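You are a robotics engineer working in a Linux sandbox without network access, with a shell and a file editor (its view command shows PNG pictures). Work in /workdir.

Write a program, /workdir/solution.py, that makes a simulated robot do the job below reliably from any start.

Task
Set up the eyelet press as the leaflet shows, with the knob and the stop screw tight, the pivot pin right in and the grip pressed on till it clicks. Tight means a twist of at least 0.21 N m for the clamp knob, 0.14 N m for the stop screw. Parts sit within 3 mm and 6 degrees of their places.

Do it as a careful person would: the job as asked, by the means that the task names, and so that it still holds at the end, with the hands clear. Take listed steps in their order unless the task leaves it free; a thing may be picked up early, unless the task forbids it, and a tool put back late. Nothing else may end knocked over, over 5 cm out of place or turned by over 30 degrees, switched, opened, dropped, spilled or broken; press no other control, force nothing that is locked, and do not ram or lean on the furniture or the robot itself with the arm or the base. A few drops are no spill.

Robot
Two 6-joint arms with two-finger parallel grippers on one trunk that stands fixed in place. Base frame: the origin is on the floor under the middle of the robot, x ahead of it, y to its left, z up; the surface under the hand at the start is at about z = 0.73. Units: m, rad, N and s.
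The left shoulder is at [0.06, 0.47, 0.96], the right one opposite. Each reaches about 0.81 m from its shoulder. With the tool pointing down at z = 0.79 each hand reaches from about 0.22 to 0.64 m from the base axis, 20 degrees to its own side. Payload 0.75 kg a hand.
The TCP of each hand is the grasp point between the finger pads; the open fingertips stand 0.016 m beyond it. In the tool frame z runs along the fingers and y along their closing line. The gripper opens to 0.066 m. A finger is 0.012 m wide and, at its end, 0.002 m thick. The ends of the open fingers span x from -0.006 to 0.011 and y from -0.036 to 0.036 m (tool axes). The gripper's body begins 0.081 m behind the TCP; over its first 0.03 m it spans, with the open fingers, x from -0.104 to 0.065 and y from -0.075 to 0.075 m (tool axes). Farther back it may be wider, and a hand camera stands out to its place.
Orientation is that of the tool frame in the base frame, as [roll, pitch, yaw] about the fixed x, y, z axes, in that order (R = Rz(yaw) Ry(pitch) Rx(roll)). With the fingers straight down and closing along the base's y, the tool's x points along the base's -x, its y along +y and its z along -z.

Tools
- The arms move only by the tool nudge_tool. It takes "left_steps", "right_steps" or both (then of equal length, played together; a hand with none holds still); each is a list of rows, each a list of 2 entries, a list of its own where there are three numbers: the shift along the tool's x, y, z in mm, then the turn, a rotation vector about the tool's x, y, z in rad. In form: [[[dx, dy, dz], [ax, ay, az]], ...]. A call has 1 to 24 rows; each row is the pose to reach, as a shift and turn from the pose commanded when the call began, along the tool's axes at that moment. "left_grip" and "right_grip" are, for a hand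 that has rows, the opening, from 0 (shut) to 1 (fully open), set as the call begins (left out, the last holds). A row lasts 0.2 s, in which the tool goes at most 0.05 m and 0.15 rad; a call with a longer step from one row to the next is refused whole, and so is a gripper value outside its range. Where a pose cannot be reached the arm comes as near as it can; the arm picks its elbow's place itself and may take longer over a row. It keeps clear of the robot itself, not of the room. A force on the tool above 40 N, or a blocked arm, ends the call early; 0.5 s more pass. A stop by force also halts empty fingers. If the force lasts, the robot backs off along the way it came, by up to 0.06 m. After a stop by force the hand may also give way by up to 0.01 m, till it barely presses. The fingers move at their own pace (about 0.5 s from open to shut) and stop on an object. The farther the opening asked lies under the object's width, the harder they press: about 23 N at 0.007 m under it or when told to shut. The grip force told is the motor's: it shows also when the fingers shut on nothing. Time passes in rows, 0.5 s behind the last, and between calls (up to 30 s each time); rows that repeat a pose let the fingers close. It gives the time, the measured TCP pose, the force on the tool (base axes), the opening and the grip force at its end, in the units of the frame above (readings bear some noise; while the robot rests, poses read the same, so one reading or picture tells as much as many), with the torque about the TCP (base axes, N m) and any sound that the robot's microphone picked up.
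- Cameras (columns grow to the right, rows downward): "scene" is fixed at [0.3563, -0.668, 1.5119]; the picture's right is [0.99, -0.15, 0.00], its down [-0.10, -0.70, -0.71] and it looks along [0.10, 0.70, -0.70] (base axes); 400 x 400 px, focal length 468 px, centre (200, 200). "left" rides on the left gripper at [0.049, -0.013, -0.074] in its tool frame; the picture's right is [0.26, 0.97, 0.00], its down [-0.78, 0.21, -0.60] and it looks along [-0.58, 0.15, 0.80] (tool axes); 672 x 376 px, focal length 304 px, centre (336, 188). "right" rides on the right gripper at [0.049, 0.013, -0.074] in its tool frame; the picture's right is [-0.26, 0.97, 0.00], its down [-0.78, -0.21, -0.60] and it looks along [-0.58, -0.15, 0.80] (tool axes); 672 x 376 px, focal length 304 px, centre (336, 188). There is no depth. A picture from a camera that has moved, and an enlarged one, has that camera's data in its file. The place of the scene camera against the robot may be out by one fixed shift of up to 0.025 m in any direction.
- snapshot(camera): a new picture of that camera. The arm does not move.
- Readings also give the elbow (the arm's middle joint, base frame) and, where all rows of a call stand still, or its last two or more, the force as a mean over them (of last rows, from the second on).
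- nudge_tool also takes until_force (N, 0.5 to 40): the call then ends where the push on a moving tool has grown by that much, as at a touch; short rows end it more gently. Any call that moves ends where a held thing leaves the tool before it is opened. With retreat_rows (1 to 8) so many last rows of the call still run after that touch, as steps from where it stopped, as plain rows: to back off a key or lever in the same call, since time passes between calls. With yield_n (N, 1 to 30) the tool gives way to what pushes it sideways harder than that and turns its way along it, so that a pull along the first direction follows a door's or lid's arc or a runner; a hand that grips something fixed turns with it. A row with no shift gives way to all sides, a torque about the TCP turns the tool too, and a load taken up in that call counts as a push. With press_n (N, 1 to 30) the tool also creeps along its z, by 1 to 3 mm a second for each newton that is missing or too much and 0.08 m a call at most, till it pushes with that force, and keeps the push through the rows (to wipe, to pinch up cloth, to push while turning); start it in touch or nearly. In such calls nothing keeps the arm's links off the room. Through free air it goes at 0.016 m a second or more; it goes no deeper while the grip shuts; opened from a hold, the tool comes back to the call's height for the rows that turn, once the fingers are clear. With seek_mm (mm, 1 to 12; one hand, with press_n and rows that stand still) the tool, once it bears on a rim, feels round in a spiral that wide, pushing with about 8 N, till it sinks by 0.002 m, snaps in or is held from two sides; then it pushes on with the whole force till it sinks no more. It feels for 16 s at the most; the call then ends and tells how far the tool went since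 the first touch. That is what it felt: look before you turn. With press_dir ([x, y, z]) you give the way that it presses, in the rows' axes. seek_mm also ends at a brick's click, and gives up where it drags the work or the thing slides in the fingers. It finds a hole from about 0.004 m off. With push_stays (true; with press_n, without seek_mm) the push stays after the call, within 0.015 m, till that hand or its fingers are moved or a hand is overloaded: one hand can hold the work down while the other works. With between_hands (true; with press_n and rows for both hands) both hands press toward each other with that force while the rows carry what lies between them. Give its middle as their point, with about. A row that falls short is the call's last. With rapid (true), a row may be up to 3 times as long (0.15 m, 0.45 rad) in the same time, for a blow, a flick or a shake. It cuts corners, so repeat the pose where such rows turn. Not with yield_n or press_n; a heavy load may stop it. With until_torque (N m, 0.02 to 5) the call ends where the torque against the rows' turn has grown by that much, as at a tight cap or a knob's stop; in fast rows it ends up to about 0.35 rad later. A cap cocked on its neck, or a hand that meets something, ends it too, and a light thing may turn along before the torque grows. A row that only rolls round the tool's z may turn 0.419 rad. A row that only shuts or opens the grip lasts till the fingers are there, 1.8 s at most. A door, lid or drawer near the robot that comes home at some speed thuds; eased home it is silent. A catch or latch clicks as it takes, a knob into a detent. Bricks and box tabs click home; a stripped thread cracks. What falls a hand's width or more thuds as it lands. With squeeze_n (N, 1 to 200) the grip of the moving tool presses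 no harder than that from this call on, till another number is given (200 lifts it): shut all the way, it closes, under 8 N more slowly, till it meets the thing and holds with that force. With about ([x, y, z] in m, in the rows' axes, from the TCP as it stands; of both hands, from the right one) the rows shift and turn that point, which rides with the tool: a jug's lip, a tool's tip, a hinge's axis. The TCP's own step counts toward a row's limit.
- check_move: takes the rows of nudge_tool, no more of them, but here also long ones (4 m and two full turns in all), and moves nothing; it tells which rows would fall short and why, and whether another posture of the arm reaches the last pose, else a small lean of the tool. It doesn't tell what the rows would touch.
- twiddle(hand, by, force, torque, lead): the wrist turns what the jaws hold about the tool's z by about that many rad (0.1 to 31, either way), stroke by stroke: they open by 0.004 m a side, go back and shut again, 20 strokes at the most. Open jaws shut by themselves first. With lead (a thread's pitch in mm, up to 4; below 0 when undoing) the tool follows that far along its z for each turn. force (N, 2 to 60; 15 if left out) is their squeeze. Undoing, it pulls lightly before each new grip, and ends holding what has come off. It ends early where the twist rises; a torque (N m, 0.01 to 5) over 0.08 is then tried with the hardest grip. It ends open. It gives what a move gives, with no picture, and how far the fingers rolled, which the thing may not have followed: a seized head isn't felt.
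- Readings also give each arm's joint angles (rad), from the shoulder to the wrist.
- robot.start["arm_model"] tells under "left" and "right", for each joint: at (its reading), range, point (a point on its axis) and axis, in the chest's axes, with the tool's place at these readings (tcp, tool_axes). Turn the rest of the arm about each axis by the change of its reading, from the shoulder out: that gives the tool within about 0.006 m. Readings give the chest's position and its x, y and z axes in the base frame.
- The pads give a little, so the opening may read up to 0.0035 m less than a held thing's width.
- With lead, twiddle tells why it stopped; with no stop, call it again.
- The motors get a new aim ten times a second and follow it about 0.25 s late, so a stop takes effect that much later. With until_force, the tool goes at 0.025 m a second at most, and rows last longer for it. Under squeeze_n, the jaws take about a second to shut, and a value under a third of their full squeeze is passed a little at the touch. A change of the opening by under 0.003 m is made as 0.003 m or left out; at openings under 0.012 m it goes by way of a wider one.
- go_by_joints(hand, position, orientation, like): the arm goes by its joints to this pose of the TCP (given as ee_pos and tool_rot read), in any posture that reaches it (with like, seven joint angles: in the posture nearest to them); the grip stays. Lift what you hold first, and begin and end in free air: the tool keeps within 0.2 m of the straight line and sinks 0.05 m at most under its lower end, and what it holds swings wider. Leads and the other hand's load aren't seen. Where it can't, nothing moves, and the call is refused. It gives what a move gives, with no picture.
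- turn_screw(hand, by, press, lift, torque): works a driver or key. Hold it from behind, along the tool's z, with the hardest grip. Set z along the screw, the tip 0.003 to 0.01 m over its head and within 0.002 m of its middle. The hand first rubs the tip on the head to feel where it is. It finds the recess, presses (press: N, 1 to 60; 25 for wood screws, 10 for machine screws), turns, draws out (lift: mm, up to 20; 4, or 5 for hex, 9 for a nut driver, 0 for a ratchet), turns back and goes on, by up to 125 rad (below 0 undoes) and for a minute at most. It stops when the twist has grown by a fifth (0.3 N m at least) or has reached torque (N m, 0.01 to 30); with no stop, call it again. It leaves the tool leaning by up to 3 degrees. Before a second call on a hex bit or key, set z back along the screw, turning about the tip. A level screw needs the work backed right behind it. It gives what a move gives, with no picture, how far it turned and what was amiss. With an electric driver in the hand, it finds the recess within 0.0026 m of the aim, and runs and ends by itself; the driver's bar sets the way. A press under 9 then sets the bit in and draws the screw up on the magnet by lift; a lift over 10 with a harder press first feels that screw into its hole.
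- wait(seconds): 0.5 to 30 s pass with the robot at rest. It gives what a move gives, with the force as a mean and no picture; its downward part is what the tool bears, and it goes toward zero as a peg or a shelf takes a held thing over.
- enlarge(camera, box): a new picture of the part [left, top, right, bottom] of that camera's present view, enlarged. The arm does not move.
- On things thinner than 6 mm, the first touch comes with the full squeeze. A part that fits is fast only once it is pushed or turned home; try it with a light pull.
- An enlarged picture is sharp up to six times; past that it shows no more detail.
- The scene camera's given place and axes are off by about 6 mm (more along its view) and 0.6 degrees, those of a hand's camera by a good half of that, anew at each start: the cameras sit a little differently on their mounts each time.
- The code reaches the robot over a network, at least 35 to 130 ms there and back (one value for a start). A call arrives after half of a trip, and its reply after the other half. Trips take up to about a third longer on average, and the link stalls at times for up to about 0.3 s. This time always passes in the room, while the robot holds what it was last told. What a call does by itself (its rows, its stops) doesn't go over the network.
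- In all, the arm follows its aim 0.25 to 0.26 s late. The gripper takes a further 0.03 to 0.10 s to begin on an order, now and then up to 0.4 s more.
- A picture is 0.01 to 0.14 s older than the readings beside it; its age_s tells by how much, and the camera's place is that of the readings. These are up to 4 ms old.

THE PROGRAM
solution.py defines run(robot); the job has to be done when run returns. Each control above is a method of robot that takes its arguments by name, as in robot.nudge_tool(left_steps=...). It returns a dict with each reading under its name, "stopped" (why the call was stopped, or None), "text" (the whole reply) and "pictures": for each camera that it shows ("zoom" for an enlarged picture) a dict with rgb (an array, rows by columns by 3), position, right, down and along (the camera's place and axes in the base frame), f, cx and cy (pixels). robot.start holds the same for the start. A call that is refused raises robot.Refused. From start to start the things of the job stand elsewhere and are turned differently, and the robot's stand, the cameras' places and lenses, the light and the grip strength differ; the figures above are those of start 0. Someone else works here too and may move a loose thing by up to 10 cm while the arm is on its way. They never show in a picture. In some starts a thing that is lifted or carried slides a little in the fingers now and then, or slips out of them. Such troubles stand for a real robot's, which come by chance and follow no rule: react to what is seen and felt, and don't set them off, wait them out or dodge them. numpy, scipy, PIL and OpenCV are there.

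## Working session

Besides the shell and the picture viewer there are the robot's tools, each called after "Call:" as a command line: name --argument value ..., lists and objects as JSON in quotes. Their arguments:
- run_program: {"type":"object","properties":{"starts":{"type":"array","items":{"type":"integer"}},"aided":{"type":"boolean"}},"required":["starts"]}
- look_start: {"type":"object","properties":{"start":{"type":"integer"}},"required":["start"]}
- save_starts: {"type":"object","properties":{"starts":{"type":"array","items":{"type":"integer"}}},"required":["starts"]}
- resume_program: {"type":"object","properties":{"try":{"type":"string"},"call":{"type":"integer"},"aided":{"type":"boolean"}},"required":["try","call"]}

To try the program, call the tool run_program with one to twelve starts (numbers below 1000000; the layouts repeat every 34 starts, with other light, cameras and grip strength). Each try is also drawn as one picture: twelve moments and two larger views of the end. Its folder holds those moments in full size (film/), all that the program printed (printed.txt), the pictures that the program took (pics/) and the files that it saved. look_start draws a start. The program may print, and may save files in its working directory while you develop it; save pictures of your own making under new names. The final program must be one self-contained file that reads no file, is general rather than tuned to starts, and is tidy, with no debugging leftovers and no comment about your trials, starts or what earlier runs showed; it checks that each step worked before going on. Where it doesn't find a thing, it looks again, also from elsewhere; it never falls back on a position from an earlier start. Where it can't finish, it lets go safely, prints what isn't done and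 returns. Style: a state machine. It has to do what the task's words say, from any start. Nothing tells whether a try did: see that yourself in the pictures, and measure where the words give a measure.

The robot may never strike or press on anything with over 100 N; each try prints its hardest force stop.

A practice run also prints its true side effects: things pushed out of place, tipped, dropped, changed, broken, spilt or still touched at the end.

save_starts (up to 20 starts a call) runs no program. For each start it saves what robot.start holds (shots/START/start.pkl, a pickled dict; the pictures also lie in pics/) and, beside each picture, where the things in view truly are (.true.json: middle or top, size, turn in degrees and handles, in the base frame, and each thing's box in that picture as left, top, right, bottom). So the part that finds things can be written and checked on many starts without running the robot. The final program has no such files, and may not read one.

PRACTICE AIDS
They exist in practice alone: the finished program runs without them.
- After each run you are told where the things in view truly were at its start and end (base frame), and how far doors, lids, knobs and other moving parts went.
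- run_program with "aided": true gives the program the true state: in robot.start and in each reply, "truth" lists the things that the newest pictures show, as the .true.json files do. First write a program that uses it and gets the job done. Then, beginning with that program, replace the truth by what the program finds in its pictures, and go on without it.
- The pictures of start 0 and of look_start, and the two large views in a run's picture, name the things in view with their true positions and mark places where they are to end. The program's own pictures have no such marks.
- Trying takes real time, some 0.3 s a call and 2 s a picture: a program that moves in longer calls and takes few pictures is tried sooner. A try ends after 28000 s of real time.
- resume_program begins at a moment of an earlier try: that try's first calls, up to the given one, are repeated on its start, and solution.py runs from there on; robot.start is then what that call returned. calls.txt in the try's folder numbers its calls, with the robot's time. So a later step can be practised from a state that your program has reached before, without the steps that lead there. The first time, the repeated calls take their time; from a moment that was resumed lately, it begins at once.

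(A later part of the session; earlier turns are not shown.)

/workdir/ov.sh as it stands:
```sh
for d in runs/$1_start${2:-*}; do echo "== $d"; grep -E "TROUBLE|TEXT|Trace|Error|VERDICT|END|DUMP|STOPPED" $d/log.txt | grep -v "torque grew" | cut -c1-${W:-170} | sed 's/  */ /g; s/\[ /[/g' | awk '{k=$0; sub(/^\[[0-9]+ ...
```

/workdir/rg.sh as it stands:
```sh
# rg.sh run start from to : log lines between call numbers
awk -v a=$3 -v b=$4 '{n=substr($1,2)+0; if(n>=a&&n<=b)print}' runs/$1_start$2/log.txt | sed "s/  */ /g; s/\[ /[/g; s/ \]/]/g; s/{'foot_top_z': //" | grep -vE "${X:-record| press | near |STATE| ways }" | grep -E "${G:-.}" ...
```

Call:
run_program --starts '[276,277,278,279,280,281,282,283,284,290,294,295]' --aided true

```text
start 276: the program ran to its end; ended at 2275 s after 870 calls; force stops 0; side effects: none; picture: runs/071_start276/film.png
truly, at the start (base frame, m): die shoe middle [0.389, 0.113, 0.735], turned 68.0 degrees; eyelet die middle [0.439, 0.098, 0.752], turned -125.0 degrees; return spring middle [0.323, 0.257, 0.74], turned 151.0 degrees; press ram middle [0.493, 0.346, 0.797], turned -95.0 degrees; press lever middle [0.483, -0.192, 0.762], turned 136.0 degrees; pivot pin middle [0.42, -0.126, 0.755], turned -99.0 degrees; clamp knob middle [0.532, 0.163, 0.744], turned 72.0 degrees; stop screw middle [0.369, 0.244, 0.738], turned -5.0 degrees; lever grip middle [0.406, -0.23, 0.759], turned -100.0 degrees; lever rest middle [0.443, -0.19, 0.742], turned -99.0 degrees; tooling rack middle [0.428, 0.323, 0.752], turned -95.0 degrees
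truly, at the end (base frame, m): die shoe middle [0.48, 0.03, 0.749], turned -99.0 degrees; eyelet die middle [0.512, 0.025, 0.756], turned 6.0 degrees; return spring middle [0.513, 0.025, 0.863], turned -55.0 degrees; press ram middle [0.513, 0.025, 0.831], turned -149.0 degrees; press lever middle [0.507, -0.014, 0.894], turned 85.0 degrees; pivot pin middle [0.509, 0.07, 0.894], turned -98.0 degrees; clamp knob middle [0.453, 0.033, 0.755], turned 144.0 degrees; stop screw middle [0.507, -0.012, 0.858], turned 90.0 degrees; lever grip middle [0.494, -0.102, 0.892], turned -6.0 degrees; board cover middle [0.39, -0.543, 0.743], turned -8.0 degrees
The press is set up.

start 277: the program ran to its end; ended at 2708 s after 1108 calls; force stops 0; side effects: none; picture: runs/071_start277/film.png
truly, at the start (base frame, m): die shoe middle [0.321, 0.023, 0.735], turned 86.0 degrees; eyelet die middle [0.242, 0.147, 0.742], turned 111.0 degrees; return spring middle [0.531, 0.28, 0.743], turned 86.0 degrees; press ram middle [0.379, 0.294, 0.797], turned -56.0 degrees; press lever middle [0.517, -0.09, 0.762], turned -153.0 degrees; pivot pin middle [0.433, -0.129, 0.755], turned -28.0 degrees; clamp knob middle [0.444, 0.174, 0.744], turned 97.0 degrees; stop screw middle [0.311, 0.239, 0.753], turned -109.0 degrees; lever grip middle [0.527, -0.175, 0.759], turned -28.0 degrees; tooling rack middle [0.344, 0.236, 0.752], turned -56.0 degrees; lever rest middle [0.502, -0.128, 0.742], turned -28.0 degrees
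truly, at the end (base frame, m): die shoe middle [0.509, 0.006, 0.749], turned -57.0 degrees; eyelet die middle [0.536, 0.024, 0.756], turned 88.0 degrees; return spring middle [0.536, 0.025, 0.863], turned 134.0 degrees; press ram middle [0.536, 0.025, 0.831], turned -28.0 degrees; press lever middle [0.559, -0.008, 0.894], turned 121.0 degrees; pivot pin middle [0.505, 0.057, 0.894], turned -57.0 degrees; clamp knob middle [0.486, -0.008, 0.755], turned 163.0 degrees; stop screw middle [0.557, -0.007, 0.858], turned -42.0 degrees; lever grip middle [0.607, -0.082, 0.892], turned 35.0 degrees; sewing tape leaflet middle [0.325, 0.77, 0.863], turned -57.0 degrees; brake ring middle [0.242, 0.484, 0.751], turned -57.0 degrees; small parts board middle [0.205, 0.489, 0.741], turned -57.0 degrees
Trouble while fitting the knob: the left arm cannot follow a line
Trouble while fitting the screw: the screw lies otherwise than was thought
Trouble while fitting the lever: the pin lies otherwise than was thought
Trouble while fitting the grip: the grip lies otherwise than was thought
The press is set up.

start 278: the program ran to its end; ended at 2411 s after 876 calls; force stops 0; side effects: none; picture: runs/071_start278/film.png
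truly, at the start (base frame, m): die shoe middle [0.403, -0.024, 0.735], turned 147.0 degrees; eyelet die middle [0.435, -0.024, 0.742], turned -4.0 degrees; return spring middle [0.39, 0.187, 0.755], turned -123.0 degrees; press ram middle [0.479, 0.264, 0.797], turned -82.0 degrees; press lever middle [0.578, -0.32, 0.762], turned 125.0 degrees; pivot pin middle [0.528, -0.242, 0.755], turned -110.0 degrees; clamp knob middle [0.632, 0.183, 0.744], turned -84.0 degrees; stop screw middle [0.579, 0.05, 0.741], turned 91.0 degrees; lever grip middle [0.495, -0.342, 0.759], turned -111.0 degrees; tooling rack middle [0.422, 0.229, 0.752], turned -82.0 degrees; lever rest middle [0.539, -0.31, 0.742], turned -110.0 degrees
truly, at the end (base frame, m): die shoe middle [0.485, -0.075, 0.749], turned -94.0 degrees; eyelet die middle [0.518, -0.077, 0.756], turned -143.0 degrees; return spring middle [0.519, -0.077, 0.863], turned -175.0 degrees; press ram middle [0.518, -0.078, 0.831], turned -10.0 degrees; press lever middle [0.515, -0.117, 0.894], turned 82.0 degrees; pivot pin middle [0.512, -0.033, 0.894], turned -94.0 degrees; clamp knob middle [0.458, -0.073, 0.755], turned 142.0 degrees; stop screw middle [0.515, -0.115, 0.858], turned -63.0 degrees; lever grip middle [0.509, -0.205, 0.893], turned -1.0 degrees; board cover middle [0.433, -0.653, 0.743], turned -4.0 degrees; small parts board middle [0.533, 0.493, 0.741], turned -94.0 degrees
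Trouble while fitting the lever: the lever lies otherwise than was thought
The press is set up.

start 279: the program ran to its end; ended at 2749 s after 1005 calls; force stops 0; side effects: none; picture: runs/071_start279/film.png
truly, at the start (base frame, m): die shoe middle [0.576, -0.251, 0.735], turned 41.0 degrees; eyelet die middle [0.306, -0.028, 0.742], turned 50.0 degrees; return spring middle [0.322, 0.165, 0.743], turned -26.0 degrees; press ram middle [0.522, 0.225, 0.797], turned -56.0 degrees; press lever middle [0.368, -0.291, 0.762], turned 153.0 degrees; pivot pin middle [0.288, -0.246, 0.755], turned -82.0 degrees; clamp knob middle [0.496, 0.023, 0.744], turned 151.0 degrees; stop screw middle [0.476, 0.22, 0.753], turned -14.0 degrees; lever grip middle [0.306, -0.349, 0.759], turned -82.0 degrees; lever rest middle [0.329, -0.301, 0.742], turned -82.0 degrees; tooling rack middle [0.486, 0.167, 0.752], turned -56.0 degrees
truly, at the end (base frame, m): die shoe middle [0.456, -0.128, 0.749], turned -86.0 degrees; eyelet die middle [0.49, -0.126, 0.756], turned -56.0 degrees; press ram middle [0.489, -0.127, 0.831], turned 34.0 degrees; press lever middle [0.492, -0.166, 0.894], turned 88.0 degrees; pivot pin middle [0.478, -0.083, 0.894], turned -87.0 degrees; clamp knob middle [0.429, -0.13, 0.755], turned 105.0 degrees; stop screw middle [0.492, -0.164, 0.858], turned -88.0 degrees; lever grip middle [0.497, -0.254, 0.893], turned 129.0 degrees; small parts board middle [0.431, 0.441, 0.741], turned -87.0 degrees; board cover middle [0.478, -0.708, 0.743], turned 3.0 degrees; lever rest middle [0.329, -0.301, 0.742], turned -82.0 degrees
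Trouble while fitting the shoe: there is no way to handle the shoe
Trouble while fitting the shoe: the shoe is not where it was
Trouble while fitting the shoe: the shoe was not found
Trouble while fitting the shoe: the shoe is not in its seat
The press is set up.

start 280: the program ran to its end; ended at 2192 s after 826 calls; force stops 0; side effects: none; picture: runs/071_start280/film.png
truly, at the start (base frame, m): die shoe middle [0.341, -0.14, 0.735], turned 31.0 degrees; eyelet die middle [0.367, 0.142, 0.742], turned -7.0 degrees; return spring middle [0.271, 0.296, 0.743], turned -27.0 degrees; press ram middle [0.492, 0.338, 0.797], turned -90.0 degrees; press lever middle [0.62, -0.186, 0.762], turned 150.0 degrees; pivot pin middle [0.542, -0.138, 0.755], turned -85.0 degrees; clamp knob middle [0.466, 0.166, 0.744], turned 113.0 degrees; stop screw middle [0.417, 0.395, 0.746], turned 93.0 degrees; lever grip middle [0.555, -0.242, 0.759], turned -85.0 degrees; tooling rack middle [0.43, 0.31, 0.752], turned -90.0 degrees
truly, at the end (base frame, m): die shoe middle [0.456, 0.017, 0.749], turned -84.0 degrees; eyelet die middle [0.488, 0.021, 0.756], turned -15.0 degrees; return spring middle [0.489, 0.021, 0.863], turned -47.0 degrees; press ram middle [0.488, 0.021, 0.831], turned -127.0 degrees; press lever middle [0.494, -0.018, 0.894], turned 95.0 degrees; pivot pin middle [0.474, 0.064, 0.894], turned -83.0 degrees; clamp knob middle [0.429, 0.014, 0.755], turned 177.0 degrees; stop screw middle [0.493, -0.017, 0.858], turned -12.0 degrees; lever grip middle [0.505, -0.106, 0.893], turned 9.0 degrees; small parts board middle [0.393, 0.584, 0.741], turned -83.0 degrees; brake ring middle [0.424, 0.562, 0.751], turned -83.0 degrees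; board cover middle [0.515, -0.56, 0.743], turned 7.0 degrees; lower tape shell middle [0.299, 0.848, 0.74], turned -103.0 degrees
Trouble while fitting the screw: the screw is not where it was
The press is set up.

start 281: the program ran to its end; ended at 2408 s after 896 calls; force stops 0; side effects: none; picture: runs/071_start281/film.png
truly, at the start (base frame, m): die shoe middle [0.238, 0.01, 0.735], turned 156.0 degrees; eyelet die middle [0.466, 0.291, 0.742], turned -6.0 degrees; return spring middle [0.336, -0.07, 0.757], turned -78.0 degrees; press ram middle [0.345, 0.283, 0.797], turned -76.0 degrees; press lever middle [0.431, -0.247, 0.762], turned 149.0 degrees; pivot pin middle [0.353, -0.197, 0.755], turned -86.0 degrees; clamp knob middle [0.356, 0.179, 0.744], turned -144.0 degrees; stop screw middle [0.333, 0.086, 0.741], turned -108.0 degrees; lever grip middle [0.364, -0.301, 0.759], turned -86.0 degrees; lever rest middle [0.391, -0.254, 0.742], turned -86.0 degrees; tooling rack middle [0.291, 0.241, 0.752], turned -76.0 degrees
truly, at the end (base frame, m): die shoe middle [0.355, -0.063, 0.749], turned -88.0 degrees; eyelet die middle [0.388, -0.062, 0.756], turned -92.0 degrees; return spring middle [0.388, -0.062, 0.863], turned -10.0 degrees; press ram middle [0.388, -0.062, 0.831], turned -26.0 degrees; press lever middle [0.39, -0.101, 0.894], turned 96.0 degrees; pivot pin middle [0.378, -0.018, 0.894], turned -89.0 degrees; clamp knob middle [0.328, -0.064, 0.755], turned 80.0 degrees; stop screw middle [0.389, -0.1, 0.858], turned 165.0 degrees; lever grip middle [0.392, -0.19, 0.893], turned 3.0 degrees; small parts board middle [0.349, 0.507, 0.741], turned -89.0 degrees; brake ring middle [0.378, 0.483,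 0.751], turned -89.0 degrees; board cover middle [0.357, -0.643, 0.743], turned 1.0 degrees; sewing tape leaflet middle [0.599, 0.683, 0.863], turned -89.0 degrees
The press is set up.

start 282: the program ran to its end; ended at 2120 s after 743 calls; force stops 0; side effects: none; picture: runs/071_start282/film.png
truly, at the start (base frame, m): die shoe middle [0.314, 0.106, 0.735], turned 19.0 degrees; eyelet die middle [0.217, 0.474, 0.742], turned 158.0 degrees; return spring middle [0.383, 0.087, 0.74], turned -170.0 degrees; press ram middle [0.248, 0.441, 0.797], turned -64.0 degrees; press lever middle [0.433, -0.032, 0.762], turned -164.0 degrees; pivot pin middle [0.343, -0.054, 0.755], turned -39.0 degrees; clamp knob middle [0.424, 0.315, 0.744], turned 55.0 degrees; stop screw middle [0.333, 0.271, 0.741], turned -144.0 degrees; lever grip middle [0.427, -0.117, 0.759], turned -39.0 degrees; lever rest middle [0.411, -0.066, 0.742], turned -39.0 degrees; tooling rack middle [0.204, 0.389, 0.752], turned -64.0 degrees
truly, at the end (base frame, m): die shoe middle [0.403, 0.154, 0.749], turned -57.0 degrees; eyelet die middle [0.431, 0.171, 0.756], turned -31.0 degrees; return spring middle [0.432, 0.172, 0.863], turned -26.0 degrees; press ram middle [0.431, 0.171, 0.831], turned -101.0 degrees; press lever middle [0.453, 0.139, 0.894], turned -52.0 degrees; pivot pin middle [0.399, 0.204, 0.894], turned -57.0 degrees; clamp knob middle [0.381, 0.139, 0.755], turned -162.0 degrees; stop screw middle [0.452, 0.14, 0.858], turned -141.0 degrees; lever grip middle [0.501, 0.064, 0.893], turned 33.0 degrees; tooling rack middle [0.204, 0.389, 0.752], turned -64.0 degrees
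The press is set up.

start 283: the program ran to its end; ended at 1953 s after 743 calls; force stops 1, the hardest at 40 N; side effects: none; picture: runs/071_start283/film.png
truly, at the start (base frame, m): die shoe middle [0.54, 0.193, 0.735], turned -179.0 degrees; eyelet die middle [0.374, 0.316, 0.754], turned 103.0 degrees; return spring middle [0.245, 0.222, 0.743], turned -47.0 degrees; press ram middle [0.345, 0.386, 0.797], turned -73.0 degrees; press lever middle [0.454, -0.065, 0.762], turned 149.0 degrees; pivot pin middle [0.378, -0.014, 0.755], turned -86.0 degrees; clamp knob middle [0.533, 0.328, 0.744], turned -93.0 degrees; stop screw middle [0.393, 0.234, 0.741], turned -29.0 degrees; lever grip middle [0.388, -0.119, 0.759], turned -87.0 degrees; lever rest middle [0.415, -0.072, 0.742], turned -86.0 degrees; tooling rack middle [0.293, 0.342, 0.752], turned -73.0 degrees
truly, at the end (base frame, m): die shoe middle [0.416, 0.092, 0.749], turned -81.0 degrees; eyelet die middle [0.448, 0.097, 0.756], turned -4.0 degrees; return spring middle [0.449, 0.097, 0.863], turned 57.0 degrees; press ram middle [0.448, 0.097, 0.831], turned -134.0 degrees; press lever middle [0.455, 0.058, 0.894], turned 96.0 degrees; pivot pin middle [0.432, 0.139, 0.894], turned -80.0 degrees; clamp knob middle [0.389, 0.087, 0.755], turned -170.0 degrees; stop screw middle [0.455, 0.06, 0.858], turned -166.0 degrees; lever grip middle [0.471, -0.029, 0.893], turned 12.0 degrees; brake ring middle [0.36, 0.635, 0.751], turned -80.0 degrees; small parts board middle [0.328, 0.655, 0.741], turned -80.0 degrees; tooling rack middle [0.293, 0.342, 0.752], turned -73.0 degrees; board cover middle [0.501, -0.482, 0.743], turned 10.0 degrees
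Trouble while fitting the spring: the spring is not where it was
The press is set up.

start 284: the program ran to its end; ended at 2336 s after 893 calls; force stops 0; side effects: none; picture: runs/071_start284/film.png
truly, at the start (base frame, m): die shoe middle [0.366, 0.25, 0.735], turned 102.0 degrees; eyelet die middle [0.637, 0.032, 0.742], turned -174.0 degrees; return spring middle [0.55, 0.238, 0.743], turned -116.0 degrees; press ram middle [0.441, 0.131, 0.797], turned -42.0 degrees; press lever middle [0.644, -0.336, 0.762], turned 134.0 degrees; pivot pin middle [0.583, -0.267, 0.755], turned -101.0 degrees; clamp knob middle [0.615, 0.076, 0.744], turned -67.0 degrees; stop screw middle [0.437, 0.073, 0.753], turned -68.0 degrees; lever grip middle [0.566, -0.371, 0.759], turned -102.0 degrees; tooling rack middle [0.421, 0.066, 0.752], turned -42.0 degrees; rewind button middle [0.371, 0.398, 0.747], turned -79.0 degrees; brake ring middle [0.428, 0.409, 0.751], turned -79.0 degrees; small parts board middle [0.395, 0.428, 0.741], turned -79.0 degrees
truly, at the end (base frame, m): die shoe middle [0.498, -0.133, 0.749], turned -78.0 degrees; eyelet die middle [0.531, -0.126, 0.756], turned -100.0 degrees; return spring middle [0.531, -0.126, 0.863], turned 167.0 degrees; press ram middle [0.531, -0.126, 0.831], turned 31.0 degrees; press lever middle [0.538, -0.165, 0.894], turned 90.0 degrees; pivot pin middle [0.513, -0.085, 0.894], turned -79.0 degrees; clamp knob middle [0.472, -0.138, 0.755], turned 119.0 degrees; stop screw middle [0.538, -0.163, 0.858], turned -94.0 degrees; lever grip middle [0.555, -0.252, 0.893], turned 14.0 degrees; lower tape shell middle [0.282, 0.685, 0.74], turned -99.0 degrees; small parts board middle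 [0.395, 0.428, 0.741], turned -79.0 degrees; tape spool middle [0.315, 0.772, 0.737], turned -64.0 degrees; brake ring middle [0.428, 0.409, 0.751], turned -79.0 degrees; sewing tape leaflet middle [0.611, 0.644, 0.863], turned -79.0 degrees
Trouble while fitting the shoe: the shoe has slipped out
Trouble while fitting the lever: the left arm was stopped: the held thing left the tool
Trouble while fitting the lever: the lever lies otherwise than was thought
The press is set up.

start 290: the program ran to its end; ended at 1972 s after 702 calls; force stops 1, the hardest at 40 N; side effects: none; picture: runs/071_start290/film.png
truly, at the start (base frame, m): die shoe middle [0.298, 0.113, 0.735], turned -150.0 degrees; eyelet die middle [0.566, 0.295, 0.742], turned -76.0 degrees; return spring middle [0.307, 0.372, 0.743], turned 60.0 degrees; press ram middle [0.499, 0.352, 0.797], turned -92.0 degrees; press lever middle [0.391, -0.096, 0.762], turned 170.0 degrees; pivot pin middle [0.301, -0.076, 0.755], turned -66.0 degrees; clamp knob middle [0.457, 0.246, 0.744], turned -54.0 degrees; stop screw middle [0.4, 0.209, 0.741], turned 77.0 degrees; lever grip middle [0.347, -0.17, 0.759], turned -66.0 degrees; lever rest middle [0.356, -0.117, 0.742], turned -66.0 degrees; eyelet press leaflet middle [0.651, -0.032, 0.863], turned -82.0 degrees; tooling rack middle [0.436, 0.327, 0.752], turned -92.0 degrees
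truly, at the end (base frame, m): die shoe middle [0.412, 0.033, 0.749], turned -91.0 degrees; eyelet die middle [0.445, 0.033, 0.756], turned 131.0 degrees; return spring middle [0.445, 0.032, 0.863], turned 110.0 degrees; press ram middle [0.445, 0.033, 0.831], turned -165.0 degrees; press lever middle [0.444, -0.006, 0.894], turned 82.0 degrees; pivot pin middle [0.437, 0.077, 0.894], turned -91.0 degrees; clamp knob middle [0.385, 0.034, 0.755], turned 135.0 degrees; stop screw middle [0.444, -0.005, 0.858], turned -165.0 degrees; lever grip middle [0.442, -0.095, 0.893], turned 2.0 degrees; rewind button middle [0.399, 0.579, 0.747], turned -91.0 degrees; board cover middle [0.39, -0.546, 0.743], turned -1.0 degrees; brake ring middle [0.457, 0.578, 0.751], turned -91.0 degrees; small parts board middle [0.429, 0.603, 0.741], turned -91.0 degrees; spring drum middle [0.458, 0.631, 0.746], turned -91.0 degrees
The press is set up.

start 294: the program ran to its end; ended at 2107 s after 556 calls; force stops 0; side effects: none; picture: runs/071_start294/film.png
truly, at the start (base frame, m): die shoe middle [0.227, 0.089, 0.735], turned -101.0 degrees; eyelet die middle [0.228, 0.09, 0.752], turned 94.0 degrees; return spring middle [0.276, 0.256, 0.755], turned -16.0 degrees; press ram middle [0.38, 0.23, 0.797], turned -91.0 degrees; press lever middle [0.326, -0.269, 0.762], turned 124.0 degrees; pivot pin middle [0.277, -0.191, 0.755], turned -111.0 degrees; clamp knob middle [0.473, 0.208, 0.744], turned 37.0 degrees; stop screw middle [0.325, 0.107, 0.741], turned 143.0 degrees; lever grip middle [0.243, -0.29, 0.759], turned -111.0 degrees; eyelet press leaflet middle [0.529, -0.103, 0.863], turned -89.0 degrees; tooling rack middle [0.317, 0.204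, 0.752], turned -91.0 degrees; lever rest middle [0.287, -0.259, 0.742], turned -111.0 degrees
truly, at the end (base frame, m): die shoe middle [0.323, -0.074, 0.749], turned -91.0 degrees; eyelet die middle [0.352, -0.073, 0.762], turned -147.0 degrees; return spring middle [0.276, 0.256, 0.755], turned -16.0 degrees; press lever middle [0.326, -0.269, 0.762], turned 124.0 degrees; pivot pin middle [0.277, -0.191, 0.755], turned -111.0 degrees; clamp knob middle [0.298, -0.075, 0.764], turned -72.0 degrees; board cover middle [0.319, -0.654, 0.743], turned 0.0 degrees
Trouble while fitting the die: the die is not in its seat
Trouble while fitting the die: there is no way to handle the die
Trouble while fitting the die: the die is not where it was
Not fitted, or not confirmed: die, knob, screw, spring, ram, lever, pin, grip

start 295: the program ran to its end; ended at 2256 s after 902 calls; force stops 0; side effects: none; picture: runs/071_start295/film.png
truly, at the start (base frame, m): die shoe middle [0.523, 0.155, 0.735], turned 173.0 degrees; eyelet die middle [0.444, 0.232, 0.756], turned 30.0 degrees; return spring middle [0.275, 0.124, 0.743], turned 5.0 degrees; press ram middle [0.375, 0.523, 0.797], turned -56.0 degrees; press lever middle [0.37, -0.057, 0.762], turned 154.0 degrees; pivot pin middle [0.289, -0.013, 0.755], turned -81.0 degrees; clamp knob middle [0.368, 0.352, 0.744], turned 15.0 degrees; stop screw middle [0.326, 0.462, 0.754], turned -86.0 degrees; lever grip middle [0.309, -0.116, 0.759], turned -81.0 degrees; lever rest middle [0.331, -0.067, 0.742], turned -81.0 degrees; tooling rack middle [0.339, 0.465, 0.752], turned -56.0 degrees
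truly, at the end (base frame, m): die shoe middle [0.396, 0.157, 0.749], turned -75.0 degrees; press lever middle [0.309, 0.116, 0.736], turned 157.0 degrees; pivot pin middle [0.269, 0.114, 0.737], turned -147.0 degrees; clamp knob middle [0.37, 0.15, 0.755], turned -149.0 degrees; rewind button middle [0.237, 0.678, 0.747], turned -75.0 degrees; small parts board middle [0.26, 0.71, 0.741], turned -75.0 degrees; tooling rack middle [0.339, 0.466, 0.752], turned -56.0 degrees
Trouble while fitting the lever: the fingers missed the lever
Trouble while fitting the lever: the lever is not where it was
Trouble while fitting the pin: the pin does not go in
Trouble while fitting the lever: the right arm cannot follow a line
The right hand was held up on its way clear: the right arm cannot follow a line
Not fitted, or not confirmed: lever, pin, grip
```

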